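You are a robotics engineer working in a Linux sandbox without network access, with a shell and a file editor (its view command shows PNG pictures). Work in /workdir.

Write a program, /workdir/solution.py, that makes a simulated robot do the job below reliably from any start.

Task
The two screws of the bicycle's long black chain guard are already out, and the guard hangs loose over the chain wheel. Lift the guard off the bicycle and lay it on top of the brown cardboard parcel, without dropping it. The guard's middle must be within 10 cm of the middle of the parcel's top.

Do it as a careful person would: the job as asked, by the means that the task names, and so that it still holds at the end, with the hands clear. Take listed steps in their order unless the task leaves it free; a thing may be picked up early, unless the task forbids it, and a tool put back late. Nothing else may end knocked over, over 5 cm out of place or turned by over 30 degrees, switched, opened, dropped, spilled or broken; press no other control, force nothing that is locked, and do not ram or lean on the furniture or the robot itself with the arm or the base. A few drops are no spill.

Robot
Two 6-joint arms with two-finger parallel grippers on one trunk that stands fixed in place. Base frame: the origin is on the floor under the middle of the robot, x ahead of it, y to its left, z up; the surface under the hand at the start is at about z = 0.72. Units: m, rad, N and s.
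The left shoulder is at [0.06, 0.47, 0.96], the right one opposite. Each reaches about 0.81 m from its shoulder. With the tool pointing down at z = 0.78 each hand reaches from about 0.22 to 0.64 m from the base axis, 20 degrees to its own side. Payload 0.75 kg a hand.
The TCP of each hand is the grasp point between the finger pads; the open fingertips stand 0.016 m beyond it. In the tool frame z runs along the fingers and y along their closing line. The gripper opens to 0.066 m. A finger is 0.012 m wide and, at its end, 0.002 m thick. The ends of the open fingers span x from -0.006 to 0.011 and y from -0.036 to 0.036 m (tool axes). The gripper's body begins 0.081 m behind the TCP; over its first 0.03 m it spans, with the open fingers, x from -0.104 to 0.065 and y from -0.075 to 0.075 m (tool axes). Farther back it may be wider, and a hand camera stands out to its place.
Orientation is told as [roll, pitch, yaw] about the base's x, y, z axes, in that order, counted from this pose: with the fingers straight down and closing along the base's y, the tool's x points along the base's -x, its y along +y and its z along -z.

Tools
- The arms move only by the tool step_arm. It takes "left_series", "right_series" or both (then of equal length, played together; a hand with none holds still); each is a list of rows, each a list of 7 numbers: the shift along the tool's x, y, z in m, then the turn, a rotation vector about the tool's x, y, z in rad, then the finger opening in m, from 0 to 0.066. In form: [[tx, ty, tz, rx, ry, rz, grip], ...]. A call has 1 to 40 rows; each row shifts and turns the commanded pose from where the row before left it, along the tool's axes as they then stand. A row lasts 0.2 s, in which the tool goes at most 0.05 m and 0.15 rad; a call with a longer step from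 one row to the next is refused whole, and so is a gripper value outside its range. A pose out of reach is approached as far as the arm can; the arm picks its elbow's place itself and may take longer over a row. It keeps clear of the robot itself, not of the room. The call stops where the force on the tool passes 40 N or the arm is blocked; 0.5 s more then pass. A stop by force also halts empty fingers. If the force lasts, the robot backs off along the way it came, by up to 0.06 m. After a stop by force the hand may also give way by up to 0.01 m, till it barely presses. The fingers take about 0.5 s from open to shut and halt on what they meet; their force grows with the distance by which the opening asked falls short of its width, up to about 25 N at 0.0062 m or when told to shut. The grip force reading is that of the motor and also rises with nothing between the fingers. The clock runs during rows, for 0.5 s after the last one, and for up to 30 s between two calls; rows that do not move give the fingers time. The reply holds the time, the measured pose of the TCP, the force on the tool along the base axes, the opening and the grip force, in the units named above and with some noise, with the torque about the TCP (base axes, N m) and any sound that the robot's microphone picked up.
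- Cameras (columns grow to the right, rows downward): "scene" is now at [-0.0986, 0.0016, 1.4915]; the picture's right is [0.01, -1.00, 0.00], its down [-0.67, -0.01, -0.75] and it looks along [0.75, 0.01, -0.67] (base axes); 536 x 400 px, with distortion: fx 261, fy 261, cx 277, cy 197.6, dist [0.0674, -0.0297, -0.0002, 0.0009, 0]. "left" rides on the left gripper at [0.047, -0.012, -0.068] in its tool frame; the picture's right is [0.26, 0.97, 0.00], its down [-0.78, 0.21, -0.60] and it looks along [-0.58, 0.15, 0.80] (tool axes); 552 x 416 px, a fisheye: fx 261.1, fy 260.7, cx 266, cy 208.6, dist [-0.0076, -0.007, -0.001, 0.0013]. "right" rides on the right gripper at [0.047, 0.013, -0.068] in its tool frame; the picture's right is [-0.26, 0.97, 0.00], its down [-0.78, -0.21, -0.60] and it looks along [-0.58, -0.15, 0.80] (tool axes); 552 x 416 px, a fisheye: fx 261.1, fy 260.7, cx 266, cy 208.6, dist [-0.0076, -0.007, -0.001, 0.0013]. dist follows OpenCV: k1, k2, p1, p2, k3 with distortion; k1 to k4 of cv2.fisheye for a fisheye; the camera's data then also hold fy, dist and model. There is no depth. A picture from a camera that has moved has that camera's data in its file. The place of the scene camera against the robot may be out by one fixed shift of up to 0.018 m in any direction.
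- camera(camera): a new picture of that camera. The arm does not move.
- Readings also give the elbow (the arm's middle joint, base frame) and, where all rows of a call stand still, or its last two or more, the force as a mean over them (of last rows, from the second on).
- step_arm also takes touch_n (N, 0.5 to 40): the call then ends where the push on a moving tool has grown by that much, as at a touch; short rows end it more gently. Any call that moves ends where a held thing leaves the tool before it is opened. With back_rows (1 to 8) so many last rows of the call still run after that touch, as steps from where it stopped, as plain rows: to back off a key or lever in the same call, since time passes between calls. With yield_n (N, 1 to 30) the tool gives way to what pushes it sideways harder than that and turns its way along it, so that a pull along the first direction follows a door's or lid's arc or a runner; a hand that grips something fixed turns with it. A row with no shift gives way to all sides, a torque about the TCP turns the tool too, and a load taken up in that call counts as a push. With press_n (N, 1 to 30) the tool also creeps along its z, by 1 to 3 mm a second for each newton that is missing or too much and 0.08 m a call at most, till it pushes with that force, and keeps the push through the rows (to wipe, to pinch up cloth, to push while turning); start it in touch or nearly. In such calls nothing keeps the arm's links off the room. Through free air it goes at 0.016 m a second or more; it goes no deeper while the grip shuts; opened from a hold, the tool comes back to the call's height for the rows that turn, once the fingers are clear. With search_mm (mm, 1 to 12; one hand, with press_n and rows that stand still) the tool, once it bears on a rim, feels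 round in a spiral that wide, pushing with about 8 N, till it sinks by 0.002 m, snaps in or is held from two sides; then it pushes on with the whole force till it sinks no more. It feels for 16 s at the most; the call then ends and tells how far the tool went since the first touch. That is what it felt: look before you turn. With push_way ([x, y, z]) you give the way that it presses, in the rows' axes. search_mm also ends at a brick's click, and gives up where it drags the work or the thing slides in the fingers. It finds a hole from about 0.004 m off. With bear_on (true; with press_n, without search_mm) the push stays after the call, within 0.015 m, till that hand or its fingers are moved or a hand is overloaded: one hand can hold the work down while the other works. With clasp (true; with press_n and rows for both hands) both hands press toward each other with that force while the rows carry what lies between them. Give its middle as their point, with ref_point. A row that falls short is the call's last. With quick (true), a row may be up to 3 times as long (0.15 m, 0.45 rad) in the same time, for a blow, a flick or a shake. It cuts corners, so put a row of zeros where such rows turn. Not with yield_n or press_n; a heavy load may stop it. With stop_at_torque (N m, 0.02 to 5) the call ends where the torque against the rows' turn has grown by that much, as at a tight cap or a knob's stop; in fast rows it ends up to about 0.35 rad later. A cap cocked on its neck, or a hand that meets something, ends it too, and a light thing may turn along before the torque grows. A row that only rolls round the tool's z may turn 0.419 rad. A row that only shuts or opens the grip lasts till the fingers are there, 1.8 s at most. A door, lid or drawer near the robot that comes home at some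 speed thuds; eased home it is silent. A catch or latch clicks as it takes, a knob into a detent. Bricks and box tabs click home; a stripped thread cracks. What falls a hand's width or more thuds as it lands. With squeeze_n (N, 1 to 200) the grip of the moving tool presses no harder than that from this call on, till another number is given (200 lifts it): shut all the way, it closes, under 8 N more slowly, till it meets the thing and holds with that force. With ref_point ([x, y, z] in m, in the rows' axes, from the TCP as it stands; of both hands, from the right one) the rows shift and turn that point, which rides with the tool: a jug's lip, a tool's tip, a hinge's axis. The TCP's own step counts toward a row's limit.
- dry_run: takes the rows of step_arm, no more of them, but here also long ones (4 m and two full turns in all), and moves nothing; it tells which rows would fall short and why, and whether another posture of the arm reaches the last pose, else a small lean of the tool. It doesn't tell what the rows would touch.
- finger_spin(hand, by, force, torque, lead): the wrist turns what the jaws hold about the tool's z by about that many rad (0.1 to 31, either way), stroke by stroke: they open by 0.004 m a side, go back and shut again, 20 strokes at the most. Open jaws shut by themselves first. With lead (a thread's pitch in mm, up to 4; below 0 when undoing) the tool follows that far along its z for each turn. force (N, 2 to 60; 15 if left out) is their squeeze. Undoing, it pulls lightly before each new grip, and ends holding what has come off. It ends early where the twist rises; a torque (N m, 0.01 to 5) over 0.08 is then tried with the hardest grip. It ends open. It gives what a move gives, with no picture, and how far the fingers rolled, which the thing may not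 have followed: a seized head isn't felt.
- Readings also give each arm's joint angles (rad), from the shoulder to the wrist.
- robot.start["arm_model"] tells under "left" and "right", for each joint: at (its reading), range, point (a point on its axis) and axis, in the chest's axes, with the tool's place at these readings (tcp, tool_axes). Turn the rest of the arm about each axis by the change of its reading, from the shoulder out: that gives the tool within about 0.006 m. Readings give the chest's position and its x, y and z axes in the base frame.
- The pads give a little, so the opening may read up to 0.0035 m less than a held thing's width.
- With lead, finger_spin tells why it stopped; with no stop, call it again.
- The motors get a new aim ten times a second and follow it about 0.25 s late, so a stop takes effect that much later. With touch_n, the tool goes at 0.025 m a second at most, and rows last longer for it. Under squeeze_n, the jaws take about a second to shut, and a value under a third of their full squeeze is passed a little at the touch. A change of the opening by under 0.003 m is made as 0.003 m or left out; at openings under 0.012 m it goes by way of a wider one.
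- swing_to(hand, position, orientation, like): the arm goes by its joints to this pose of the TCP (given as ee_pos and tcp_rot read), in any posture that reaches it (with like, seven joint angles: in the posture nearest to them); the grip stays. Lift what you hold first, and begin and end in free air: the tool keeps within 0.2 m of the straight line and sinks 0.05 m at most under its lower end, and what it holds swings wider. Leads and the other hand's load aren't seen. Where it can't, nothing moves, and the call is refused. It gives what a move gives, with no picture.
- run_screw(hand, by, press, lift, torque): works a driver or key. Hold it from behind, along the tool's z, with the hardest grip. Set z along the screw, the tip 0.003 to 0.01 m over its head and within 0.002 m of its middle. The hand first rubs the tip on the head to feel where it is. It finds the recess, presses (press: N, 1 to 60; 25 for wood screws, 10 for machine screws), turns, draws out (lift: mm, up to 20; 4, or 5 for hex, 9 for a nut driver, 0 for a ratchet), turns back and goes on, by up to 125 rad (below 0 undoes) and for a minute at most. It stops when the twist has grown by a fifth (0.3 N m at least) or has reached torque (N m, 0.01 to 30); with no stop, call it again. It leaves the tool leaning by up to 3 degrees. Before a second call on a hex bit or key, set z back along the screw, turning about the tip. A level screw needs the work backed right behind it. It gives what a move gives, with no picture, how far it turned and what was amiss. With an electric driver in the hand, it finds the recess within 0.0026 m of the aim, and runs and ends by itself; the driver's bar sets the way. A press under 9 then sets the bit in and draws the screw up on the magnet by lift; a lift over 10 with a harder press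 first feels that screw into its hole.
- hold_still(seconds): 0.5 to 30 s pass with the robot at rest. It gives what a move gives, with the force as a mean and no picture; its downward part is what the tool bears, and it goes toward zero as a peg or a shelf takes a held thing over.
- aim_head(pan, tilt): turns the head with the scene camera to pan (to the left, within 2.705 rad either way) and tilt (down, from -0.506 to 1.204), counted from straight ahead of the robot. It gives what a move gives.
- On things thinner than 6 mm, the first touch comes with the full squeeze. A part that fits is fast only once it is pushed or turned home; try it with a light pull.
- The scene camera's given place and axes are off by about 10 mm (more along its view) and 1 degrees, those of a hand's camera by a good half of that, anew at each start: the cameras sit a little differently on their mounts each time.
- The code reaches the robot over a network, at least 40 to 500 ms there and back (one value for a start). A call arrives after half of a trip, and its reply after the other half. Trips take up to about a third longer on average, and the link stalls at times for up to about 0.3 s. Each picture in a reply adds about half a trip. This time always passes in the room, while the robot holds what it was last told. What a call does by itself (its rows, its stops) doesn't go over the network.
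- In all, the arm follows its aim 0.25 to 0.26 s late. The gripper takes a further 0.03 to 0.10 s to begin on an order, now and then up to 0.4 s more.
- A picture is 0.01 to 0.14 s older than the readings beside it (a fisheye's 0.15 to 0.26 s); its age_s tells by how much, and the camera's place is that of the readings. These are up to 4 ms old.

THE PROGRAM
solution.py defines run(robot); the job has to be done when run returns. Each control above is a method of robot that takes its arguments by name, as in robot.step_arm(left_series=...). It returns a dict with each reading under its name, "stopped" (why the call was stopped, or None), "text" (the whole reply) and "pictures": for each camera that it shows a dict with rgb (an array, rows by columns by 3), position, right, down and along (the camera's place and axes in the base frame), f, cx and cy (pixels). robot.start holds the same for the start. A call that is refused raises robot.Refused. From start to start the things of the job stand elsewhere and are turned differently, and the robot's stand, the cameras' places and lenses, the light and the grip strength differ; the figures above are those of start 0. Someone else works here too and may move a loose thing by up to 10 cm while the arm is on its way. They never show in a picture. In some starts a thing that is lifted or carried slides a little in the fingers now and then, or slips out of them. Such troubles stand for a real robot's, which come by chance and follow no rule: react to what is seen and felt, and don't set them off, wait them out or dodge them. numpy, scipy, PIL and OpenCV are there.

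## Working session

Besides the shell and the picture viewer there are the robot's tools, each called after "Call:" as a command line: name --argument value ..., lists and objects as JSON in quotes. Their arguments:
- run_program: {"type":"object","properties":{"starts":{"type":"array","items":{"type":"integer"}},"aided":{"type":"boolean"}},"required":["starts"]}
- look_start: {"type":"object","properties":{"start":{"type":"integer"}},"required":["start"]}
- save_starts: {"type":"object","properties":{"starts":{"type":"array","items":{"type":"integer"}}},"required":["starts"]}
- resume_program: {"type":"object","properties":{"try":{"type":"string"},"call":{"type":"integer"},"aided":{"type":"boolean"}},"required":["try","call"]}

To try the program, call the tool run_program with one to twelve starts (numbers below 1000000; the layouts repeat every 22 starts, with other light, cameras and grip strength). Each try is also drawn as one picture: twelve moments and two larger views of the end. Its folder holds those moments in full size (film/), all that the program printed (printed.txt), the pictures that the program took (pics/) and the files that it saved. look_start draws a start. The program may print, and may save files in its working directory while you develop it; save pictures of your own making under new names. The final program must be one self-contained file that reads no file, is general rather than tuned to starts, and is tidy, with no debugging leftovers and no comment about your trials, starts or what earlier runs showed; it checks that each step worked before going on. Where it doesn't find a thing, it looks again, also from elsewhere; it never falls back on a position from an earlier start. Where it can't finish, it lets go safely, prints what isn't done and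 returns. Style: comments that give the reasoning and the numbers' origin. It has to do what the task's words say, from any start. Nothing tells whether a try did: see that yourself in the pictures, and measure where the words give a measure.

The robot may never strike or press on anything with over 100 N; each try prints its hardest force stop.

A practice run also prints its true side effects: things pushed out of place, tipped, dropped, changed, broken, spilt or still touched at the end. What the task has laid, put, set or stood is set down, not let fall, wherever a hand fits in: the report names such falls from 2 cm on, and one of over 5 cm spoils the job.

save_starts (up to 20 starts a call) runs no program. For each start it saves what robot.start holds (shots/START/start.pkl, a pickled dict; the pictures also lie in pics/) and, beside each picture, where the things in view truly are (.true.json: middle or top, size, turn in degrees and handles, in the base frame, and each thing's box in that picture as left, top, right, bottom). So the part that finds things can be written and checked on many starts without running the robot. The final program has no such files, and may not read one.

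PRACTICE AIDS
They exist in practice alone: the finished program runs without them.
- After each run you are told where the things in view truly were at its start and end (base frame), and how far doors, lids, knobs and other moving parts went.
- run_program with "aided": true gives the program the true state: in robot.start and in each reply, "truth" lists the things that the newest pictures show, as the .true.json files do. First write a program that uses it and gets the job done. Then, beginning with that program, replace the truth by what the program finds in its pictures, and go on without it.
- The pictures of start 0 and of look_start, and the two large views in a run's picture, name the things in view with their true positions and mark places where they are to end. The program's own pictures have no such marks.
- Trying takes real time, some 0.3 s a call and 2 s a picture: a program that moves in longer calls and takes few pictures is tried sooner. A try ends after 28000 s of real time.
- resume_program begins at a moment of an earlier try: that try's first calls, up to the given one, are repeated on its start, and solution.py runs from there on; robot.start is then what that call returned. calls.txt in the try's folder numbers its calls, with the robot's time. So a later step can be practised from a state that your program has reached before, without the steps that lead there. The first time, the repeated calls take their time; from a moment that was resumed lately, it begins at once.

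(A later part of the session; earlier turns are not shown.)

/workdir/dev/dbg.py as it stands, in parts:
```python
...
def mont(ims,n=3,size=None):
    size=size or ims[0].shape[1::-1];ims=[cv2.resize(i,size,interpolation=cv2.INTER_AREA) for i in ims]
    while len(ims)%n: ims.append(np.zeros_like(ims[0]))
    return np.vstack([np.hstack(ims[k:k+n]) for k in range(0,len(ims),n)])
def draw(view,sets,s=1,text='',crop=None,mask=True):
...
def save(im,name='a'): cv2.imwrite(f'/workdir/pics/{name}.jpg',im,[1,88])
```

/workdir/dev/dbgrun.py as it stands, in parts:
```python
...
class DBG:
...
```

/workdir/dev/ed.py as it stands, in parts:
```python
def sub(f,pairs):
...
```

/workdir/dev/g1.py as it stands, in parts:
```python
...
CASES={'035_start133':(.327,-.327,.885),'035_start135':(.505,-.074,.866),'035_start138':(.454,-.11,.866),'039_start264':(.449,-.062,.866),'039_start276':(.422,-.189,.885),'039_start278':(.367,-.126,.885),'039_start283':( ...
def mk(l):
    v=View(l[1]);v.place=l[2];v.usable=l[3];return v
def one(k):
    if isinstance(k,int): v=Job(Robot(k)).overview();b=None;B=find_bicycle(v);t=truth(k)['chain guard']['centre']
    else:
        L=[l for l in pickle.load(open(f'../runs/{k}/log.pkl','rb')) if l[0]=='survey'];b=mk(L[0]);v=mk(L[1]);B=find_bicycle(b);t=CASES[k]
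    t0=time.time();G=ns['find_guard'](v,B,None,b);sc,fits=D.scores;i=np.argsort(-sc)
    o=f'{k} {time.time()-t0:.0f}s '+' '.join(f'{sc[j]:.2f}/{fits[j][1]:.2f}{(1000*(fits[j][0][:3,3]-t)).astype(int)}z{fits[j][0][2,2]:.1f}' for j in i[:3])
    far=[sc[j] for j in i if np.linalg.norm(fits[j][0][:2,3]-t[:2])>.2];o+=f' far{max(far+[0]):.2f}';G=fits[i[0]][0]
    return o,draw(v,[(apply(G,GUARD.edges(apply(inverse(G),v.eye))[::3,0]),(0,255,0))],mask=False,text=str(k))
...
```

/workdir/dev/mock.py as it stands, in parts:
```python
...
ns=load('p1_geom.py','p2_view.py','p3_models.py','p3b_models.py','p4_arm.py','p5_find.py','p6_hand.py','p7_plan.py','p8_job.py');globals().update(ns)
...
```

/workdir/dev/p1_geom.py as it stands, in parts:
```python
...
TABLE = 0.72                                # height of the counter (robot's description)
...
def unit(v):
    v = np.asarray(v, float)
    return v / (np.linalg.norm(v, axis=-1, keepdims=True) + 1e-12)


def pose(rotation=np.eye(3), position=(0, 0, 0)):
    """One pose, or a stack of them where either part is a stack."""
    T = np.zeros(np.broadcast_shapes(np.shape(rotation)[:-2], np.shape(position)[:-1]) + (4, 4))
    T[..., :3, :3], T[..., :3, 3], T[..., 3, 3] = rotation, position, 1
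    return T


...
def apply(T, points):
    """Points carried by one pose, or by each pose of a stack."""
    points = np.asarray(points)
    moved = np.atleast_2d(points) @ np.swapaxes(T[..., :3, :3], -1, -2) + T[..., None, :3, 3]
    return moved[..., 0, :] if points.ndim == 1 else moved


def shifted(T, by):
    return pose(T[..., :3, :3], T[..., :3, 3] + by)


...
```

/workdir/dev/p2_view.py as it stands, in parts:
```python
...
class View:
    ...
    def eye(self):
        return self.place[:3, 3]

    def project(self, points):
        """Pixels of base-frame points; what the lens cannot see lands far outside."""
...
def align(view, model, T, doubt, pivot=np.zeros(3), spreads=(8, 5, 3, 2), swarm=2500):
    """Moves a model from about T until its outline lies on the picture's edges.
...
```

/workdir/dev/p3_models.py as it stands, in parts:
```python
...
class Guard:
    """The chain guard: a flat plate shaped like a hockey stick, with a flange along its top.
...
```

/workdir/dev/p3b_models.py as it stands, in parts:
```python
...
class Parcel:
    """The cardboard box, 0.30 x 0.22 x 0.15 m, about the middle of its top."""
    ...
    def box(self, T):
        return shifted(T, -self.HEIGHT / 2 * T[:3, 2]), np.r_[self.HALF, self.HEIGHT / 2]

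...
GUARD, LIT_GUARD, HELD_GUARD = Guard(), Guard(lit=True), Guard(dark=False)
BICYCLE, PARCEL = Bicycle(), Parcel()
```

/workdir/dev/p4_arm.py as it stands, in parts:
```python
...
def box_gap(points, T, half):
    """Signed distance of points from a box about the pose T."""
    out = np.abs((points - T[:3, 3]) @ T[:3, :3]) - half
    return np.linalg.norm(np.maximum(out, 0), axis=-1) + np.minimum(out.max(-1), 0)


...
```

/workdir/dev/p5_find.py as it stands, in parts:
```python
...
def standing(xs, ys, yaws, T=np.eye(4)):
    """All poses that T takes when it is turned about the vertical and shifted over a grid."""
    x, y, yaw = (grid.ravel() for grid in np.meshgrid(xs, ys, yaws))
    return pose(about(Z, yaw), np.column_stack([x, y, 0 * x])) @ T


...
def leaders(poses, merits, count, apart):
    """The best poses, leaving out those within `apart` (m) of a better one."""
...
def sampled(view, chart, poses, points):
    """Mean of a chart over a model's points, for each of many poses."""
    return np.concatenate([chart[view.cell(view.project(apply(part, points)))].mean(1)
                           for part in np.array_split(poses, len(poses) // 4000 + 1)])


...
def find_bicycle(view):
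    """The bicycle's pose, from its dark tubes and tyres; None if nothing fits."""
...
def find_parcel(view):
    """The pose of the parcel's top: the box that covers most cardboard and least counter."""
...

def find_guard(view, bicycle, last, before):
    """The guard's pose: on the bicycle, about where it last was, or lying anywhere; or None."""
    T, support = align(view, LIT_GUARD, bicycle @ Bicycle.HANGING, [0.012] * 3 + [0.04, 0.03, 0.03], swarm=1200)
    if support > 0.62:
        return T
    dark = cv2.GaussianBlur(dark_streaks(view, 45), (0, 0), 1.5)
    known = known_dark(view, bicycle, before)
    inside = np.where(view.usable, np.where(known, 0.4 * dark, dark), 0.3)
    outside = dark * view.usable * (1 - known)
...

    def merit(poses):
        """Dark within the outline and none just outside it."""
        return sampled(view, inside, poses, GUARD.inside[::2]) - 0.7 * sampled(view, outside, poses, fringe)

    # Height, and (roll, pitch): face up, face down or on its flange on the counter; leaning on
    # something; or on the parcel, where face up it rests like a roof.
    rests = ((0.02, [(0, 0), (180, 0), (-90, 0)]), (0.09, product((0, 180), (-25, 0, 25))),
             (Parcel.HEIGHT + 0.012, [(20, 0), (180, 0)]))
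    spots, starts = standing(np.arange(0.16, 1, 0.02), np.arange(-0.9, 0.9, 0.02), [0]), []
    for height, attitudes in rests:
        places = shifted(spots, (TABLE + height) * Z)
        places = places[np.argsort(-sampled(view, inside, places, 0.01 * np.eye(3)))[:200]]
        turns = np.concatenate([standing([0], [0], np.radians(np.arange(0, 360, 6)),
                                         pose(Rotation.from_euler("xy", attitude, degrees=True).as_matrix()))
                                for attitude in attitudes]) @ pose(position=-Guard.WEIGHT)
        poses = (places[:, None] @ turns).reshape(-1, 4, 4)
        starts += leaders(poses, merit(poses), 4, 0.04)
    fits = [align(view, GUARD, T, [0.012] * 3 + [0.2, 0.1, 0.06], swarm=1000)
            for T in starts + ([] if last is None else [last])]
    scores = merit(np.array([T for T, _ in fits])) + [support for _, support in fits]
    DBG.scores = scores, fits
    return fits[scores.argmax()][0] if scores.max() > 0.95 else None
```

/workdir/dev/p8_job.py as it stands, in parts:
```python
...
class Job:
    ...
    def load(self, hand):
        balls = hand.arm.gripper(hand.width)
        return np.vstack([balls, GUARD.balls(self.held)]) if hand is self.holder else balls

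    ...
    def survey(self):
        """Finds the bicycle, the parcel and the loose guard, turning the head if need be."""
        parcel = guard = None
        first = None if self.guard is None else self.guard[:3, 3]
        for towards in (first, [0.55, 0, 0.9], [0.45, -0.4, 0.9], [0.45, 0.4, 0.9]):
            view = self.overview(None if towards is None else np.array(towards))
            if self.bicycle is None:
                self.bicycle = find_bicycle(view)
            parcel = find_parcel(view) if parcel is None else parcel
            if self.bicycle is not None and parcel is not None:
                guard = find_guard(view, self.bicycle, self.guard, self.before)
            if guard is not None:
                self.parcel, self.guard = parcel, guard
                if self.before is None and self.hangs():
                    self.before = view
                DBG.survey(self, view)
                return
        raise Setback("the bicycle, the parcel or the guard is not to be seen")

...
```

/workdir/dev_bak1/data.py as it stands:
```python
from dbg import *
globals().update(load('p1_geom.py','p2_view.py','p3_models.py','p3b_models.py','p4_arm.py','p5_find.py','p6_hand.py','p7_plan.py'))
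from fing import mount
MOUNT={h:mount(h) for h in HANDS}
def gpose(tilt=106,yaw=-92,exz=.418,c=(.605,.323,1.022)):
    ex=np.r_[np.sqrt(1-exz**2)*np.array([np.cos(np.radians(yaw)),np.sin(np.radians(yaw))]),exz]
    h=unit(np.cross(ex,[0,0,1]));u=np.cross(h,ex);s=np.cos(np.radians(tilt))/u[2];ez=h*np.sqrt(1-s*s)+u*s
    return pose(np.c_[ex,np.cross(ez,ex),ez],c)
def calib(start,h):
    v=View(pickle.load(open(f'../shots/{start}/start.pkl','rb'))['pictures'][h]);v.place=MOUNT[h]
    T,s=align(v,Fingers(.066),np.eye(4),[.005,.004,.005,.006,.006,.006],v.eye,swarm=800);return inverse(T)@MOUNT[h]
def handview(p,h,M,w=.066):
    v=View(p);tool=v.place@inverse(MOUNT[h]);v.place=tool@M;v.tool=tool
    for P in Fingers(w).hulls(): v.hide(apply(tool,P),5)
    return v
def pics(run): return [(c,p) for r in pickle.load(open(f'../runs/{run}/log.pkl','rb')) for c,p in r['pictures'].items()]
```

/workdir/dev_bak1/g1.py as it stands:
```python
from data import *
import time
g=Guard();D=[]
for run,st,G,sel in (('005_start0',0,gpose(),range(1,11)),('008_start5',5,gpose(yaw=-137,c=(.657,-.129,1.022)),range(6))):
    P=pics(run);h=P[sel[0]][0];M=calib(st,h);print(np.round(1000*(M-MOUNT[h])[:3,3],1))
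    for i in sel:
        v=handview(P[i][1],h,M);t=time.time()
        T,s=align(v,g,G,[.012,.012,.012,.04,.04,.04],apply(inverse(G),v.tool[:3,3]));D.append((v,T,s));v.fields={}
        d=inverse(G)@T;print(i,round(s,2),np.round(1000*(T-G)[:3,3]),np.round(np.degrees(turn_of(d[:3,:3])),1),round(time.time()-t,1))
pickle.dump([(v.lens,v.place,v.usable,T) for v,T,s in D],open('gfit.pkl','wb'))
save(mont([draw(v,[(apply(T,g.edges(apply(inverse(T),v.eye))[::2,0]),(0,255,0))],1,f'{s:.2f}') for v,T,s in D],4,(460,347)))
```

```bash
cd /workdir/dev; cat p4_arm.py p6_hand.py p7_plan.py
```

```text
# ---------------------------------------------------------------- arms

class Arm:
    """Kinematics and bulk of one arm.

    Lengths and limits are those of robot.start["arm_model"], the limits less about 0.1 rad.
    The wrist stays bent its first way, by 0.2 rad or more: a straight one cannot follow rows.
    """

    UPPER, FORE, HAND = np.array([0.0596, 0, 0.3]), 0.3, 0.2
    LOW = np.array([-2.6, -1.7, 0.45, -2.95, 0.2, -2.95])
    HIGH = np.array([2.6, 1.18, 3.0, 2.95, 2.12, 2.95])
    LEVERS = np.array([5, 5, 4, 2, 2, 2])       # about how far a rad moves the load (dm)
    STRETCHED = 1.35                # with less at the elbow, friction alone can read as 40 N
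    # Rail, motor, wrist and the two cameras: (x, y, z, radius) in the tool frame.
    BODY = np.array([[0, y, -0.09, 0.023] for y in (-0.056, -0.028, 0, 0.028, 0.056)]
                    + [[0, 0, -0.12, 0.04], [0, 0, -0.16, 0.04], [0, 0, -0.2, 0.045],
                       [-0.05, 0, -0.105, 0.028], [-0.085, 0, -0.12, 0.034], [0.05, 0, -0.077, 0.022]])
    FINGER = np.array([[0.004, 0.002, 0.012, 0.005], [0.002, 0.006, -0.001, 0.008],
                       [0, 0.01, -0.016, 0.012], [0, 0.015, -0.036, 0.017], [0, 0.017, -0.06, 0.02]])

    def __init__(self, side):
        self.sign = -1 if side == "left" else 1
        self.shoulder = np.array([0.06, -0.47 * self.sign, 0.96])

    def links(self, q):
        """Tool pose and elbow at one set of joint angles, or at a stack."""
        q = np.moveaxis(np.asarray(q), -1, 0)
        R = about(self.sign * Z, q[0]) @ about(Y, q[1])
        elbow = self.shoulder + R @ self.UPPER
        R = R @ about(Y, q[2])
        wrist = elbow + self.FORE * R[..., 2]
        R = R @ about(self.sign * Z, q[3]) @ about(Y, q[4]) @ about(self.sign * Z, q[5])
        return pose(R, wrist + self.HAND * R[..., 2]), elbow

    def solve(self, T):
        """Joint angles for one tool pose or a stack; NaN where it is out of reach."""
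        upper, lean = np.linalg.norm(self.UPPER), np.arctan2(self.UPPER[0], self.UPPER[2])
        x, y, z = np.moveaxis(T[..., :3, 3] - self.HAND * T[..., :3, 2] - self.shoulder, -1, 0)
        fold = (x * x + y * y + z * z - upper ** 2 - self.FORE ** 2) / (2 * upper * self.FORE)
        fold, waist = np.arccos(np.clip(fold, -1, 1)), np.arctan2(y, x)
        rise = (np.arctan2(np.hypot(x, y), z)
                - np.arctan2(self.FORE * np.sin(fold), upper + self.FORE * np.cos(fold)))
        W = np.swapaxes(about(Z, waist) @ about(Y, rise + fold), -1, -2) @ T[..., :3, :3]
        q = np.stack([self.sign * waist, rise - lean, fold + lean,
                      self.sign * np.arctan2(W[..., 1, 2], W[..., 0, 2]),
                      np.arccos(np.clip(W[..., 2, 2], -1, 1)),
                      self.sign * np.arctan2(W[..., 2, 1], -W[..., 2, 0])], -1)
        return np.where(((q > self.LOW) & (q < self.HIGH)).all(-1, keepdims=True), q, np.nan)

    def strain(self, q):
        """A cost for a stretched arm, and for joints with no room left for corrections."""
        left = np.minimum(q - self.LOW, self.HIGH - q) / [0.2, 0.2, 0.3, 0.3, 0.35, 0.3]
        stretch = np.maximum(self.STRETCHED - q[..., 2], 0) / 0.6
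        return np.nan_to_num((np.clip(1 - left, 0, 1) ** 2).sum(-1) + stretch ** 2, nan=np.inf)

    def gripper(self, opening):
        """Balls (x, y, z, radius) that cover the hand, in the tool frame."""
        finger = self.FINGER + [0, opening / 2, 0, 0]
        return np.vstack([finger, finger * [1, -1, 1, 1], self.BODY])

    def balls(self, q, load):
        """Centres and radii of the balls of `load` (tool frame) and of the two long links."""
        T, elbow = self.links(q)
        wrist = T[..., :3, 3] - self.HAND * T[..., :3, 2]
        share = np.linspace(0, 1, 8)[1:, None]
        fore = wrist[..., None, :] + share * (elbow - wrist)[..., None, :]
        upper = elbow[..., None, :] + share[:5] * (self.shoulder - elbow)[..., None, :]
        return (np.concatenate([apply(T, load[:, :3]), fore, upper], -2),
                np.r_[load[:, 3], np.full(12, 0.042)])


def box_gap(points, T, half):
    """Signed distance of points from a box about the pose T."""
    out = np.abs((points - T[:3, 3]) @ T[:3, :3]) - half
    return np.linalg.norm(np.maximum(out, 0), axis=-1) + np.minimum(out.max(-1), 0)


class Room:
    """What an arm has to keep clear of: balls, boxes and the counter."""

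    # The robot's own shoulder plate, and its neck with the head.
    TRUNK = [(pose(position=[-0.03, 0, 0.8]), np.array([0.18, 0.56, 0.095])),
             (pose(position=[-0.14, 0, 1.25]), np.array([0.08, 0.08, 0.33]))]

    def __init__(self, balls, boxes=()):
        self.radii, self.tree = balls[:, 3], cKDTree(balls[:, :3])
        self.boxes = self.TRUNK + list(boxes)

    def gap(self, points):
        far, index = self.tree.query(points, distance_upper_bound=0.17)
        gap = np.minimum(far - np.append(self.radii, 0)[index], points[..., 2] - TABLE)
        return np.minimum.reduce([gap] + [box_gap(points, *box) for box in self.boxes])

    def clearance(self, arm, q, load):
        """The least gap of the arm and its load to the room, for a stack of joint angles."""
        gap, reached = np.full(q.shape[:-1], -np.inf), ~np.isnan(q[..., 0])
        if reached.any():
            centres, radii = arm.balls(q[reached], load)
            # What the hand holds must also keep off the arm's own links.
            own = np.linalg.norm(centres[:, :-12, None] - centres[:, None, -10:], axis=-1).min(-1)
            # And over the shoulder the first joint would have to spin to follow the tool.
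            wrist = np.linalg.norm((centres[:, -12] - arm.shoulder)[:, :2], axis=-1)
            gap[reached] = np.minimum.reduce([(self.gap(centres) - radii).min(-1),
                                              (own - radii[:-12] - 0.02).min(-1), wrist - 0.06])
        return gap


def between(a, b, step=0.03):
    """Joint angles from a to b, both included, at most `step` rad apart."""
    return np.linspace(a, b, int(np.abs(b - a).max() / step) + 2)


def find_way(arm, room, load, start, goal, margin):
    """A joint path that keeps `margin` from the room, or None (RRT-connect).

    Near an end that is itself closer than that, the path only has to draw away from things as
    it leaves the end.
    """
    ends, chance = np.array([start, goal]), np.random.default_rng(0)
    low, high = np.minimum(arm.LOW, ends.min(0)), np.maximum(arm.HIGH, ends.max(0))
    tools, tight = arm.links(ends)[0][:, :3, 3], room.clearance(arm, ends, load)

    def spare(q):
        away = np.linalg.norm(arm.links(q)[0][:, None, :3, 3] - tools, axis=-1)
        return room.clearance(arm, q, load) - np.minimum(margin, (tight - 0.003 + 0.2 * away).min(1))

    def grow(tree, aim):
        """Adds a branch towards the aim; a tree is a list of paths from its root."""
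        near = min(tree, key=lambda path: np.abs(path[-1] - aim) @ Arm.LEVERS)
        line = between(near[-1], aim)
        reached = np.append(spare(line) >= 0, False).argmin()
        if reached < 2:
            return None
        tree.append(near + [line[reached - 1 if reached == len(line) else reached // 2]])
        return tree[-1]

    def straightened(corners):
        """The path pulled straight, a stretch and a few joints at a time."""
        path = np.vstack([between(a, b) for a, b in zip(corners, corners[1:])])
        for _ in range(120):
            i, j = np.sort(np.clip(chance.integers(-10, len(path) + 10, 2), 0, len(path) - 1))
            stretch = np.where(chance.random(6) < 0.5, np.linspace(path[i], path[j], j - i + 1), path[i:j + 1])
            if spare(stretch[::2]).min() >= 0:
                path[i:j + 1] = stretch
        return list(path)

    if spare(between(start, goal)).min() >= 0:
        return [start, goal]
    trees, found = ([[start]], [[goal]]), []
    for attempt in range(800):
        side = attempt % 2
        # Aims lie between the ends, or round an outlying twig: that gets out of narrow places.
        twigs = np.array([path[-1] for path in trees[side]])
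        outlying = twigs[(np.abs(twigs - twigs.mean(0)).sum(1) * chance.random(len(twigs))).argmax()]
        middle = outlying if attempt % 6 < 4 else start + chance.random() * (goal - start)
        aims = np.clip(middle + chance.normal(size=(12, 6)) * chance.uniform(0.2, 2) / Arm.LEVERS, low, high)
        one = grow(trees[side], aims[spare(aims).argmax()])
        other = one and grow(trees[1 - side], one[-1])
        if other and np.allclose(one[-1], other[-1]):
            found.append((one + other[-2::-1])[::1 - 2 * side])
            if len(found) == 5:
                break
    return straightened(min(found, key=lambda way: np.abs(np.diff(way, axis=0)).sum())) if found else None


# ---------------------------------------------------------------- moving a hand

class Setback(Exception):
    """A step did not work out; the job looks again and goes on from what it then sees."""


class Hand:
    """One arm with its gripper and camera, moved by joint paths that are sent as tool rows."""

    # Friction lets each joint's command swing this far (rad) before the joint turns back;
    # measured in free air. At the shoulder that is 2 cm at the tool, so it is fed forward.
    PLAY = np.array([0.004, 0.036, 0.011, 0.003, 0.006, 0.003])
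    FAST, STEADY, SLOW = 0.035, 0.02, 0.005     # m per row: empty, carrying, near things
    OPEN = 0.066

    def __init__(self, robot, side):
        self.robot, self.side, self.arm = robot, side, Arm(side)
        self.read(robot.start)
        self.aim, self.opening, self.home = self.tool, self.width, self.q
        self.bias, self.slack = np.zeros(6), np.zeros(6)
        # The camera sits up to 12 mm off its stated place; the fingers in view show where.
        view = View(robot.start["pictures"][side])
        self.stated = view.place = inverse(self.tool) @ view.place
        fingers, support = align(view, Fingers(self.width), np.eye(4),
                                 [0.005, 0.004, 0.005, 0.006, 0.006, 0.006], view.eye, swarm=800)
        self.mount = inverse(fingers) @ self.stated if support > 0.5 else self.stated

    def read(self, reply):
        turned = Rotation.from_euler("xyz", reply[self.side + "_tcp_rot"]).as_matrix()
        self.tool = pose(turned @ DOWN, reply[self.side + "_ee_pos"])
        self.q = np.delete(np.array(reply[self.side + "_joint angles"], float), 2)   # 2 is a dummy
        self.width, self.reply = reply[self.side + "_grip_width"], reply

    @property
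    def holds(self):
        """Whether the shut fingers have anything between them; the bare plate reads 2.7 mm."""
        return self.opening == 0 and self.width > 0.0012

    def send(self, aims, **options):
        """Commands these tool poses, a row each. Returns why the robot stopped, or None."""
        rows, at = [], self.aim
        for aim in aims:
            step = inverse(at) @ aim
            spin, shift = turn_of(step[:3, :3]), step[:3, 3]
            parts = int(max(np.linalg.norm(shift) / 0.049, np.linalg.norm(spin) / 0.149)) + 1
            rows += [[*map(float, shift @ turn(spin * i / parts) / parts), *map(float, spin / parts),
                      float(self.opening)] for i in range(parts)]
            at = aim
        for first in range(0, len(rows), 40):
            self.read(self.robot.step_arm(**{self.side + "_series": rows[first:first + 40]}, **options))
            if self.reply["stopped"]:
                # A stop makes the measured pose the commanded one.
                self.aim, self.bias, self.slack = self.tool, np.zeros(6), np.zeros(6)
                return self.reply["stopped"]
        self.aim = at
        return None

    def follow(self, corners, pace):
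        """Runs a joint path from here, easing in and out. Returns why it stopped, or None."""
        before, corners = self.q, [self.q, *corners]
        path = np.vstack([between(a, b, 0.01) for a, b in zip(corners, corners[1:])])
        tools = self.arm.links(path)[0]
        spins = Rotation.from_matrix(np.swapaxes(tools[:-1, :3, :3], 1, 2) @ tools[1:, :3, :3]).magnitude()
        # A turn counts as the sweep of the guard's ends, 0.25 m from the fingers.
        run = np.r_[0, np.cumsum(np.maximum(np.linalg.norm(np.diff(tools[:, :3, 3], axis=0), axis=1),
                                            0.25 * spins) + 1e-9)]
        ticks = np.arange(int(run[-1] / pace) + 2 + 2 * (run[-1] > 0.04))
        speed = np.minimum(np.minimum(ticks + 1, ticks[::-1] + 1) / 3, 1)
        marks = np.cumsum(speed) * run[-1] / speed.sum()
        aims, last = [], before
        for q in np.column_stack([np.interp(marks, run, joint) for joint in path.T]):
            sense = np.clip((q - last) / 0.002, -1, 1)
            self.slack = np.clip(self.slack + sense * self.PLAY, -self.PLAY / 2, self.PLAY / 2)
            aims.append(self.arm.links(q + self.bias + self.slack)[0])
            last = q
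        stopped = self.send(aims)
        if not stopped:
            # What is left is sag under the load; the cap keeps a blocked hand to some 25 N.
            self.bias = np.clip(self.bias + 0.8 * (last - self.q), -0.045, 0.045)
        return stopped

    def slide(self, goal, pace):
        """Moves the tool straight to a pose. Returns why it stopped, or None."""
        for _ in range(3):
            step = inverse(self.tool) @ goal
            shares = np.linspace(0, 1, int(np.linalg.norm(step[:3, 3]) / 0.02) + 2)[1:, None]
            way = self.arm.solve(nudged(self.tool, shares * np.r_[step[:3, 3], turn_of(step[:3, :3])], np.zeros(3)))
            if np.isnan(way).any() or np.abs(np.diff([self.q, *way], axis=0)).max() > 1.0:
                return "out of reach"
            stopped = self.follow(way, pace)
            if not self.dragged(stopped):
                break
            pace = self.SLOW / 2
        return stopped

    def dragged(self, stopped):
        """Whether a stop may have come from the joints' friction, not from a touch."""
        return bool(stopped) and "force" in stopped and self.q[2] < Arm.STRETCHED

    def settle(self, goal, within=0.002):
        """Like slide, and repeated for as long as that brings the readings nearer."""
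        before = np.inf
        while True:
            stopped = self.slide(goal, self.SLOW)
            short = np.linalg.norm(self.tool[:3, 3] - goal[:3, 3])
            if stopped or not within < short < 0.75 * before:
                return stopped
            before = short

    def grip(self, opening, squeeze=200):
        self.opening = opening
        return self.send([self.aim] * 4, squeeze_n=squeeze)

    def look(self):
        """A hand-camera picture, placed by the calibrated mount, with the fingers masked."""
        self.read(self.robot.hold_still(seconds=0.5))       # the picture is up to 0.26 s old
        view = View(self.robot.camera(camera=self.side)["pictures"][self.side])
        view.place = self.tool @ self.mount
        for part in Fingers(self.width).hulls():
            view.hide(apply(self.tool, part), 5)
        return view


# ---------------------------------------------------------------- choosing grasps and places

def fingers_at(tip, way, line):
    """Both tool poses whose fingers end at `tip`, point this way and close along this line."""
    # The middle of the fingers' ends lies at x = 0.003, z = 0.017 in the tool frame.
    return [pose(axes(way, side * np.asarray(line)), tip) @ pose(position=[-0.003, 0, -0.017])
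            for side in (1, -1)]


class Grasps:
    """A family of grasps in the guard's frame. Rows: cost, tools before and after closing."""

    def __init__(self, opening, widths, rolls, looks, rows):
        self.opening, self.widths = opening, widths     # going in, and the range once it holds
        self.looks = pose(position=looks)               # where the tool stops to look on its way in
        self.rolls = np.radians(rolls)                  # at which it lays the guard down
        costs, before, after = zip(*rows)
        self.costs, self.tools = np.repeat(costs, len(before[0])), np.concatenate(before)
        self.held = inverse(np.concatenate(after))


def edge_grasps():
    """One finger on the face and one on the flange's rim, from the flange's side.

    On the bicycle the only room for the inner finger is at x = 0.04, between the chain stay
    and the chain wheel, and only with the hand tilted well off the chain. The camera has to
    look towards the nose: the plain tail does not show where along the guard the hand is.
    """
    rows = []
    for tilt in np.radians([22, 25, 29, 33]):
        for lean in np.radians(np.arange(-60, 41, 4)):
            square = np.array([np.sin(lean), -np.cos(lean), 0])
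            way = np.cos(tilt) * square - np.sin(tilt) * Z
            line = -np.cos(tilt) * Z - np.sin(tilt) * np.minimum(square, 0)
            # The inner finger passes the rim at 7 mm and reaches 17 mm beyond it.
            depth = 0.017 / np.cos(lean) ** 0.3
            tip = [0.04, Guard.TOP, Guard.RIM] + axes(way, line) @ [0, -0.022, depth]
            rows.append((((tilt - 0.44) / 0.15) ** 2 + ((lean - 0.2) / 0.8) ** 2, fingers_at(tip, way, line)[:1],
                         fingers_at([0.04, Guard.TOP, 0] + depth * square, square, -Z)[:1]))
    return Grasps(0.058, (0.024, 0.048), [25, 30, 35, 40], [[0, -0.06, -0.1], [0, 0, -0.055], [0, 0, -0.022]], rows)


def flange_grasps():
    """The flange pinched from the hollow side, 20 of its 30 mm deep."""
    rows = []
    for x in np.arange(-0.02, 0.08, 0.015):
        for lean in np.radians(np.arange(-48, 49, 12)):
            tools = fingers_at([x, Guard.TOP - 0.001, Guard.RIM + 0.02], [np.tan(lean), 0, 1], Y)
            rows.append((((x - Guard.WEIGHT[0]) / 0.05) ** 2 + (lean / 0.9) ** 2, tools, tools))
    return Grasps(0.034, (0.0012, 0.008), [180], [[0, 0, -0.11], [0, 0, -0.04]], rows)


def belly_grasps():
    """The plate pinched 27 mm deep from its free edge, opposite a hand with the edge grasp."""
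    rows = []
    for lean in np.radians(np.arange(-40, 41, 10)):
        tools = fingers_at([Guard.WEIGHT[0], 0.014, Guard.FACE], [np.tan(lean), 1, 0], Z)[:1]
        rows.append(((lean / 0.7) ** 2, tools, tools))
    return Grasps(0.04, (0.0012, 0.008), [210, 220, 230], [[0, 0.06, -0.11], [0, 0, -0.05]], rows)


EDGE, FLANGE, BELLY = edge_grasps(), flange_grasps(), belly_grasps()
HOVER = 0.06                        # from here the hand camera sees guard and parcel together


def tight(gap, least, ample):
    """A cost for clearance: none from `ample` on, 2 at `least`, and endless below that."""
    return np.where(gap < least, np.inf, 2 * np.clip((ample - gap) / (ample - least), 0, 1) ** 2)


def effort(start, joints):
    """A cost for the way between two postures."""
    return 0.2 * np.nan_to_num(np.abs(joints - start).sum(-1), nan=np.inf)


def unhooking(guard, bicycle):
    """Shifts of the hand that take the guard off the bicycle, counted from the grasp.

    The plate hangs 20 mm deep behind the crank arm, so it rises in its own plane before it
    comes away. The front bracket holds the nose down until the guard has slid some 15 mm
    forward, and it can only do that once its middle is off the crank's boss.
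    """
    ahead, up, away = bicycle[:3, 0], unit(Z - guard[2, 2] * guard[:3, 2]), -bicycle[:3, 1]
    return np.array([[0, 15, 0], [0, 30, 0], [12, 45, 0], [15, 60, 0], [15, 60, 55]]) / 1000 @ [ahead, up, away]


def rate_way_in(arm, room, tools, family, least, ample, then=()):
    """The cost of reaching each of these tool poses by way of the family's looks, and going on."""
    q = arm.solve(np.stack([*(tools @ look for look in family.looks), tools, *then]))
    smooth = np.abs(np.diff(q, axis=0)).max((0, -1)) < 0.9
    q[:, ~smooth] = np.nan
    return 2 * arm.strain(q).max(0) + tight(room.clearance(arm, q, Arm.BODY).min(0), least, ample)


def resting_poses(family, held, opening):
    """Poses of the guard, in the parcel's frame, at which it or a finger just meets the top.

    Face down it lies flat. Face up it rests like a roof on rim and belly, 22 degrees aslant;
    a hand at the flange needs more slant, for its rail to clear the box. The cost is mainly
    the distance from the middle, and how far the guard still has to sink when it is let go.
    """
    fingers = apply(inverse(held), np.vstack(Fingers(opening).hulls()))
    points, spots, poses, costs = np.vstack([GUARD.body, fingers]), np.arange(-0.04, 0.041, 0.02), [], []
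    for roll in family.rolls:
        T = standing(spots, spots, np.radians(np.arange(0, 360, 12)), pose(about(X, roll)))
        at = apply(T, points)
        T[:, 2, 3] = -np.where((np.abs(at[..., :2]) < Parcel.HALF).all(-1), at[..., 2], 1).min(1)
        height = apply(T, Guard.WEIGHT)[:, 2]
        cost = ((T[:, :2, 3] ** 2).sum(1) / 0.04 ** 2 + (height / 0.025) ** 2 + 0.5 * T[:, 1, 0] ** 2)
        poses.append(T[height < 0.032])
        costs.append(cost[height < 0.032])
    return np.concatenate(poses), np.concatenate(costs)


def leaving(tool, family, width):
    """Tool poses on the way out from a guard that has been laid down; the fingers open first.

    Held from the side, the guard lies on the lower pad, which would drag it along. So that
    finger stays put while the other opens, tips up to 50 degrees, steeper than the guard can
    cling, and then slides out level.
    """
    if family is FLANGE:
        return np.stack([tool, backed(tool, 0.02), backed(tool, 0.05)])
    up = tool[..., :3, 1] * np.sign(tool[..., 2:3, 1])
    tip = apply(tool, np.array([0.003, 0, 0.017])) - width / 2 * up
    opened = shifted(tool, (family.opening - width) / 2 * up)
    R = turn(unit(np.cross(Z, up)) * (np.radians(50) - np.arccos(up[..., 2:])))
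    tipped = pose(R, tip - (R @ tip[..., None])[..., 0]) @ opened
    return np.stack([opened, tipped, shifted(tipped, -0.035 * unit(up * [1, 1, 0]))])


def rate_places(arm, room, parcel, family, held, opening):
    """Joint angles that lay the guard on the parcel, and their costs. The room lacks the parcel."""
    poses, costs = resting_poses(family, held, opening)
    tools = parcel @ poses @ inverse(held)
    q = arm.solve(np.concatenate([[shifted(tools, HOVER * Z), tools], leaving(tools, family, opening)]))
    body = (box_gap(apply(tools, Arm.BODY[:, :3]), *PARCEL.box(parcel)) - Arm.BODY[:, 3]).min(1)
    costs = costs + 2 * arm.strain(q).max(0) + tight(body, 0, 0.015)
    good = np.isfinite(costs) & (np.abs(np.diff(q, axis=0)).max((0, 2)) < 0.9)
    gap = np.minimum(room.clearance(arm, q[:2, good], np.vstack([Arm.BODY, GUARD.balls(held)])).min(0),
                     room.clearance(arm, q[-1, good], Arm.BODY))
    return q[1, good], costs[good] + tight(gap, 0.01, 0.05)


def best_meeting(giver, taker, room, held):
    """Where to pass the guard in mid-air: (cost, the giver's joints, the taker's grasp)."""
    chance, count = np.random.default_rng(0), 12000
    guards = pose(Rotation.random(count, chance).as_matrix(),
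                  chance.uniform([0.25, -0.25, 1.0], [0.5, 0.25, 1.35], (count, 3)))
    tools = guards @ inverse(held)
    q = giver.arm.solve(np.stack([tools, backed(tools, 0.07)]))
    costs = 2 * giver.arm.strain(q).max(0) + effort(giver.q, q[0])
    good = np.argsort(costs)[:600]
    gap = room.clearance(giver.arm, q[0, good], np.vstack([Arm.BODY, GUARD.balls(held)]))
    tools = guards[good, None] @ BELLY.tools
    costs = ((costs[good] + tight(gap, 0.035, 0.08))[:, None] + BELLY.costs + effort(taker.q, taker.arm.solve(tools))
             + rate_way_in(taker.arm, room, tools, BELLY, 0.035, 0.08))
    best, number = np.unravel_index(costs.argmin(), costs.shape)
    return costs.min(), q[0, good[best]], number
```

```bash
cd /workdir/dev; cat ed.py; cat mock.py; cat mall.sh; cat dbg.py; cat bk.py
```

```text
def sub(f,pairs):
    s=open(f).read()
    for a,b in pairs:
        if isinstance(a,tuple):
            i=s.index(a[0]);j=s.index(a[1],i) if a[1] else len(s);s=s[:i]+b+s[j:]
        else:
            assert a in s,(f,a);s=s.replace(a,b)
    open(f,'w').write(s)
import sys,time,os
from bk import *
ns=load('p1_geom.py','p2_view.py','p3_models.py','p3b_models.py','p4_arm.py','p5_find.py','p6_hand.py','p7_plan.py','p8_job.py');globals().update(ns)
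class D:
    ROUNDS=1
    say=staticmethod(lambda *a:print(*a,end=' | '));variant=staticmethod(lambda V:V[0])
    fit=step=survey=staticmethod(lambda *a:None)
    @staticmethod
    def place(job,T,c):
        g=inverse(job.parcel)@T@job.held;print(f'place c{c:.1f} off{1000*np.linalg.norm(g[:2,3]):.0f} roll{np.degrees(np.arccos(np.clip(g[2,2],-1,1))):.0f}',end=' | ')
ns['DBG']=D
class Robot:
    def __init__(s,n):
        s.start=pickle.load(open(f'../shots/{n}/start.pkl','rb'));s.r=dict(s.start);s.r['stopped']=None;s.rows=0;s.trace=[]
        s.q={h:np.delete(s.start[h+'_joint angles'],2) for h in HANDS}
        for h in HANDS: s.put(h,s.q[h])
    def put(s,h,q):
        s.q[h]=q;T=Arm(h).links(q)[0];s.r[h+'_ee_pos']=T[:3,3];s.r[h+'_tcp_rot']=Rotation.from_matrix(T[:3,:3]@DOWN).as_euler('xyz');s.r[h+'_joint angles']=np.insert(q,2,0);s.trace.append((h,q))
    def step_arm(s,**k):
        for h in HANDS:
            for r in k.get(h+'_series',[]):
                a=Arm(h);a.LOW=a.LOW-.15;a.HIGH=a.HIGH+.15
                q=a.solve(a.links(s.q[h])[0]@pose(turn(r[3:6]),r[:3]));s.rows+=1
                if np.isnan(q).any(): print('NAN',end=' ');break
                s.put(h,q);s.r[h+'_grip_width']=r[6] or s.width
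        return s.r
    def swing_to(s,hand,like,**k): s.put(hand,np.delete(like,2));print('swing',end=' ');return s.r
    def hold_still(s,**k): return s.r
    def aim_head(s,**k): return s.r
    def camera(s,**k): return s.start
def go(n,move=(0,0)):
    rb=Robot(n);ns['Hand'].PLAY=np.zeros(6);job=ns['Job'](rb);t=time.time();print(n,end=': ');job.survey();job.parcel=shifted(job.parcel,[*move,0])
    class V:
        hide_balls=lambda *a:None
    def hold(): job.guard=job.holder.tool@job.held;return V()
    job.sight=lambda *a:0;job.check_hold=hold;job.overview=lambda *a:None
    g0=job.grasp
    def grasp(hand,family,*a): rb.width=.03 if family is ns["EDGE"] else np.mean(family.widths);g0(hand,family,*a)
    job.grasp=grasp;al,fp=ns['align'],ns['find_parcel'];ns['align']=lambda v,m,T,*a,**k:(T,1);ns['find_parcel']=lambda v:None
    try:
        job.pick();job.lay()
        for h in job.hands: job.withdraw(h)
    except ns['Setback'] as e: print('SETBACK',e,end=' ')
    ns['align'],ns['find_parcel']=al,fp;print('rows',rb.rows,f'{time.time()-t:.0f}s');return job,rb
if __name__=='__main__':
    for n in map(int,sys.argv[1:]): go(n)
export OMP_NUM_THREADS=1; (python3 mock.py 0 1 2 3 4 5 6 7 8 9 10 > /tmp/a.txt 2>&1 &  python3 mock.py 11 12 13 14 15 16 17 18 19 20 21 > /tmp/b.txt 2>&1; wait); cat /tmp/a.txt /tmp/b.txt | sed 's/\[\[.*\]\]//; s/pick left/L/; s/pick right/R/; s/place //g' | cut -c1-200
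import pickle,cv2,numpy as np
def load(*parts):
    ns={}
    for p in parts: exec(compile(open('/workdir/dev/'+p).read(),p,'exec'),ns)
    return ns
def gam(im,g=.55): return (255*(im/255.)**g).astype(np.uint8)
def mont(ims,n=3,size=None):
    size=size or ims[0].shape[1::-1];ims=[cv2.resize(i,size,interpolation=cv2.INTER_AREA) for i in ims]
    while len(ims)%n: ims.append(np.zeros_like(ims[0]))
    return np.vstack([np.hstack(ims[k:k+n]) for k in range(0,len(ims),n)])
def draw(view,sets,s=1,text='',crop=None,mask=True):
    im=gam(np.asarray(view.lens['rgb'])[...,::-1]).copy()
    if mask: im[view.usable==0]=im[view.usable==0]//2+np.uint8([60,0,0])
    im=cv2.resize(im,None,fx=s,fy=s,interpolation=cv2.INTER_CUBIC)
    for P,c in sets:
        for u in (view.project(P)+.5)*s-.5:
            if abs(u).max()<5000: cv2.circle(im,(int(u[0]*8),int(u[1]*8)),5,c,-1,cv2.LINE_AA,3)
    if crop is not None:
        c,w,h=crop;im=cv2.getRectSubPix(im,(int(w*s),int(h*s)),tuple(map(float,np.array(c)*s)))
    cv2.putText(im,text,(4,16),0,.5,(0,0,0),3);cv2.putText(im,text,(4,16),0,.5,(0,255,255),1)
    return im
def save(im,name='a'): cv2.imwrite(f'/workdir/pics/{name}.jpg',im,[1,88])
from data import *
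import json,sys
def truth(s):
    T={t['name']:t for c in ('left','right','scene') for t in json.load(open(f'../shots/{s}/pics/000_{c}.true.json'))['things']}
    return T
def bikepose(s):
    t=truth(s)
    if s%22==8: y=np.array([.7071,-.7071,0]);x=np.cross(y,Z);return pose(np.c_[x,y,Z],np.array([.493,-.494,0])+.013*y)
    for n,o,sg in (('rear wheel',(-.5,0),1),('rear sprocket',(-.5,0),1),('pedal crank',(0,0),1),('right pedal',(-.135,0),1)):
        if n in t:
            y=unit(t[n]['axis']);x=np.cross(y,Z);return pose(np.c_[x,y,Z],np.array(t[n]['pivot'])*[1,1,0]-o[0]*x)
    print(s,t.keys())
def ring(c,axis,r,a0=0,a1=360,n=24):
    axis=unit(axis);u=unit(np.cross(axis,Z));v=np.cross(u,axis);a=np.radians(np.linspace(a0,a1,n+1))[:,None]
    return np.array(c)+r*(np.cos(a)*u+np.sin(a)*v)
def scene(s): return View(pickle.load(open(f'../shots/{s}/start.pkl','rb'))['pictures']['scene'])
if __name__=='__main__':
    ims=[]
    for s in (19,8,7,5):
        v=scene(s);B=bikepose(s);im=draw(v,[],s=1.6,mask=False)
        for x in np.arange(-.9,1.01,.1):
            P=v.project(apply(B,np.c_[np.full(20,x),np.zeros(20),np.linspace(.8,1.7,20)]))*1.6
            cv2.polylines(im,[np.int32(P)],False,(0,200,0) if abs(round(x*10))%5 else (0,0,255),1,cv2.LINE_AA)
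        for z in np.arange(.8,1.71,.1):
            P=v.project(apply(B,np.c_[np.linspace(-.9,1,20),np.zeros(20),np.full(20,z)]))*1.6
            cv2.polylines(im,[np.int32(P)],False,(0,200,0) if abs(round(z*10))%5 else (0,0,255),1,cv2.LINE_AA)
        ims.append(im)
    save(mont(ims,2))
```

```bash
cd /workdir/dev; cat > /tmp/e.py <<'EOF'
import sys; sys.path.insert(0,'/workdir/dev')
from ed import sub
sub('p5_find.py',[
('def find_guard(view, bicycle, last, before):','def find_guard(view, bicycle, parcel, last, before):'),
(('    def merit(poses):',None),'''    def merit(poses):
        """Dark within the outline and none just outside it; and not in or behind the parcel."""
        sight = apply(poses, GUARD.inside[::8])[:, :, None]
        sight = sight + np.arange(0, 0.3, 0.05)[:, None] * unit(view.eye - sight)
        hidden = (box_gap(sight, *PARCEL.box(parcel)) < -0.025).any(2).mean(1)
        return sampled(view, inside, poses, GUARD.inside[::2]) - 0.7 * sampled(view, outside, poses, fringe) - hidden

    # Height, and (roll, pitch): face up, face down or on its flange on the counter; leaning on
    # something; or on the parcel, where face up it rests like a roof.
    rests = ((0.02, [(0, 0), (180, 0), (-90, 0)]), (0.09, product((0, 180), (-25, 0, 25))),
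             (Parcel.HEIGHT + 0.012, [(20, 0), (180, 0)]))
    spots, starts = standing(np.arange(0.16, 1, 0.015), np.arange(-0.9, 0.9, 0.015), [0]), []
    for height, attitudes in rests:
        places = shifted(spots, (TABLE + height) * Z)
        places = places[np.argsort(-sampled(view, inside, places, 0.01 * np.eye(3)))[:300]]
        for attitude in attitudes:
            tilted = pose(Rotation.from_euler("xy", attitude, degrees=True).as_matrix()) @ pose(position=-Guard.WEIGHT)
            poses = (places[:, None] @ standing([0], [0], np.radians(np.arange(0, 360, 5)), tilted)).reshape(-1, 4, 4)
            poses = poses[np.argsort(-sampled(view, inside, poses, GUARD.inside[::4]))[:2000]]
            starts += leaders(poses, merit(poses), 2, 0.1)
    starts = np.array(starts)
    starts = list(starts[np.argsort(-merit(starts))[:12]]) + ([] if last is None else [last])
    fits = [align(view, GUARD, T, [0.012] * 3 + [0.2, 0.1, 0.06], swarm=1000) for T in starts]
    scores = merit(np.array([T for T, _ in fits])) + [support for _, support in fits]
    DBG.scores = scores, fits
    return fits[scores.argmax()][0] if scores.max() > 0.95 else None
''')])
sub('p8_job.py',[('find_guard(view, self.bicycle, self.guard, self.before)','find_guard(view, self.bicycle, parcel, self.guard, self.before)')])
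sub('g1.py',[("ns['find_guard'](v,B,None,b)","ns['find_guard'](v,B,find_parcel(v),None,b)")])
EOF
python3 /tmp/e.py; OMP_NUM_THREADS=1 python3 g1.py
```

```text
035_start133 4s 1.15/0.49[411 518 -82]z0.9 1.05/0.50[ 679 -261  -77]z-1.0 1.04/0.43[444 570 -55]z-0.9 far1.15
035_start135 4s 1.68/0.92[ 9 -5 -5]z0.9 1.36/0.63[166  -4 -58]z1.0 1.22/0.58[-66  37  24]z-0.9 far0.98
035_start138 4s 1.62/0.96[-6  3 10]z0.9 1.16/0.45[127  68 -56]z0.8 1.05/0.36[168 153 -69]z0.8 far1.05
039_start264 4s 1.59/0.82[-4 -9 -3]z0.9 1.30/0.64[145  -4 -50]z1.0 1.27/0.61[-56  32  24]z-0.9 far1.08
039_start276 3s 1.53/0.92[ 6 -5 -6]z-1.0 1.22/0.79[196 869 -43]z-0.7 1.07/0.63[234 828 -70]z-0.7 far1.22
039_start278 3s 1.20/0.73[ 127 -749  -65]z-0.8 1.11/0.43[ 158 -741  -62]z-0.9 0.97/0.74[581 636 -16]z0.8 far1.20
039_start283 3s 1.50/0.99[11 14  2]z-1.0 1.39/0.86[ 252 -142 -139]z-0.9 1.32/0.78[ 173 -105  -56]z-0.9 far1.39
8 2s 1.45/0.74[ 12 -12 -11]z-1.0 1.38/0.68[ 66 -71 -87]z-1.0 1.32/0.69[  87  -90 -138]z0.2 far1.09
30 3s 1.43/0.76[  7 -13 -15]z-1.0 1.29/0.58[ 115 -122 -154]z-1.0 1.28/0.71[  83  -90 -141]z0.3 far0.81
206 2s 1.50/0.78[ 37 -12 -10]z-1.0 1.39/0.62[ 88 -72 -82]z-1.0 1.30/0.61[ 111  -96 -137]z0.2 far1.24
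228 3s 1.49/0.78[  7  10 -11]z-1.0 1.14/0.53[ 21 -55 -84]z-0.9 1.11/0.70[ 57 -49 -87]z-1.0 far1.02
250 3s 1.55/0.77[ 17 -35 -11]z-1.0 1.41/0.64[  68 -101  -85]z-1.0 1.27/0.65[  89 -122 -137]z0.2 far0.84
```

```bash
cd /workdir/dev; cat > g2b.py <<'EOF'
from g1 import *
ims=[]
for k in ('035_start133','039_start278'):
    L=[l for l in pickle.load(open(f'../runs/{k}/log.pkl','rb')) if l[0]=='survey'];b=mk(L[0]);v=mk(L[1]);B=find_bicycle(b);t=CASES[k]
    P=find_parcel(v);print(P is None, k, None if P is None else P[:3,3])
    c=v.project(np.array(t))
    ims.append(draw(v,[(apply(P,PARCEL.corners),(0,255,0))],s=2,crop=(c,280,220)))
    d=ns['dark_streaks'](v,45);kn=ns['known_dark'](v,B,b)
    im=np.dstack([d*255,d*255*(1-kn),d*255*(1-kn)]).astype(np.uint8);im=cv2.resize(im,None,fx=2,fy=2);ims.append(cv2.getRectSubPix(im,(560,440),tuple(map(float,c*2))))
save(mont(ims,2))
EOF
OMP_NUM_THREADS=1 python3 g2b.py
```

```text
False 035_start133 [ 0.39 -0.31  0.87]
False 039_start278 [ 0.41 -0.13  0.87]
```

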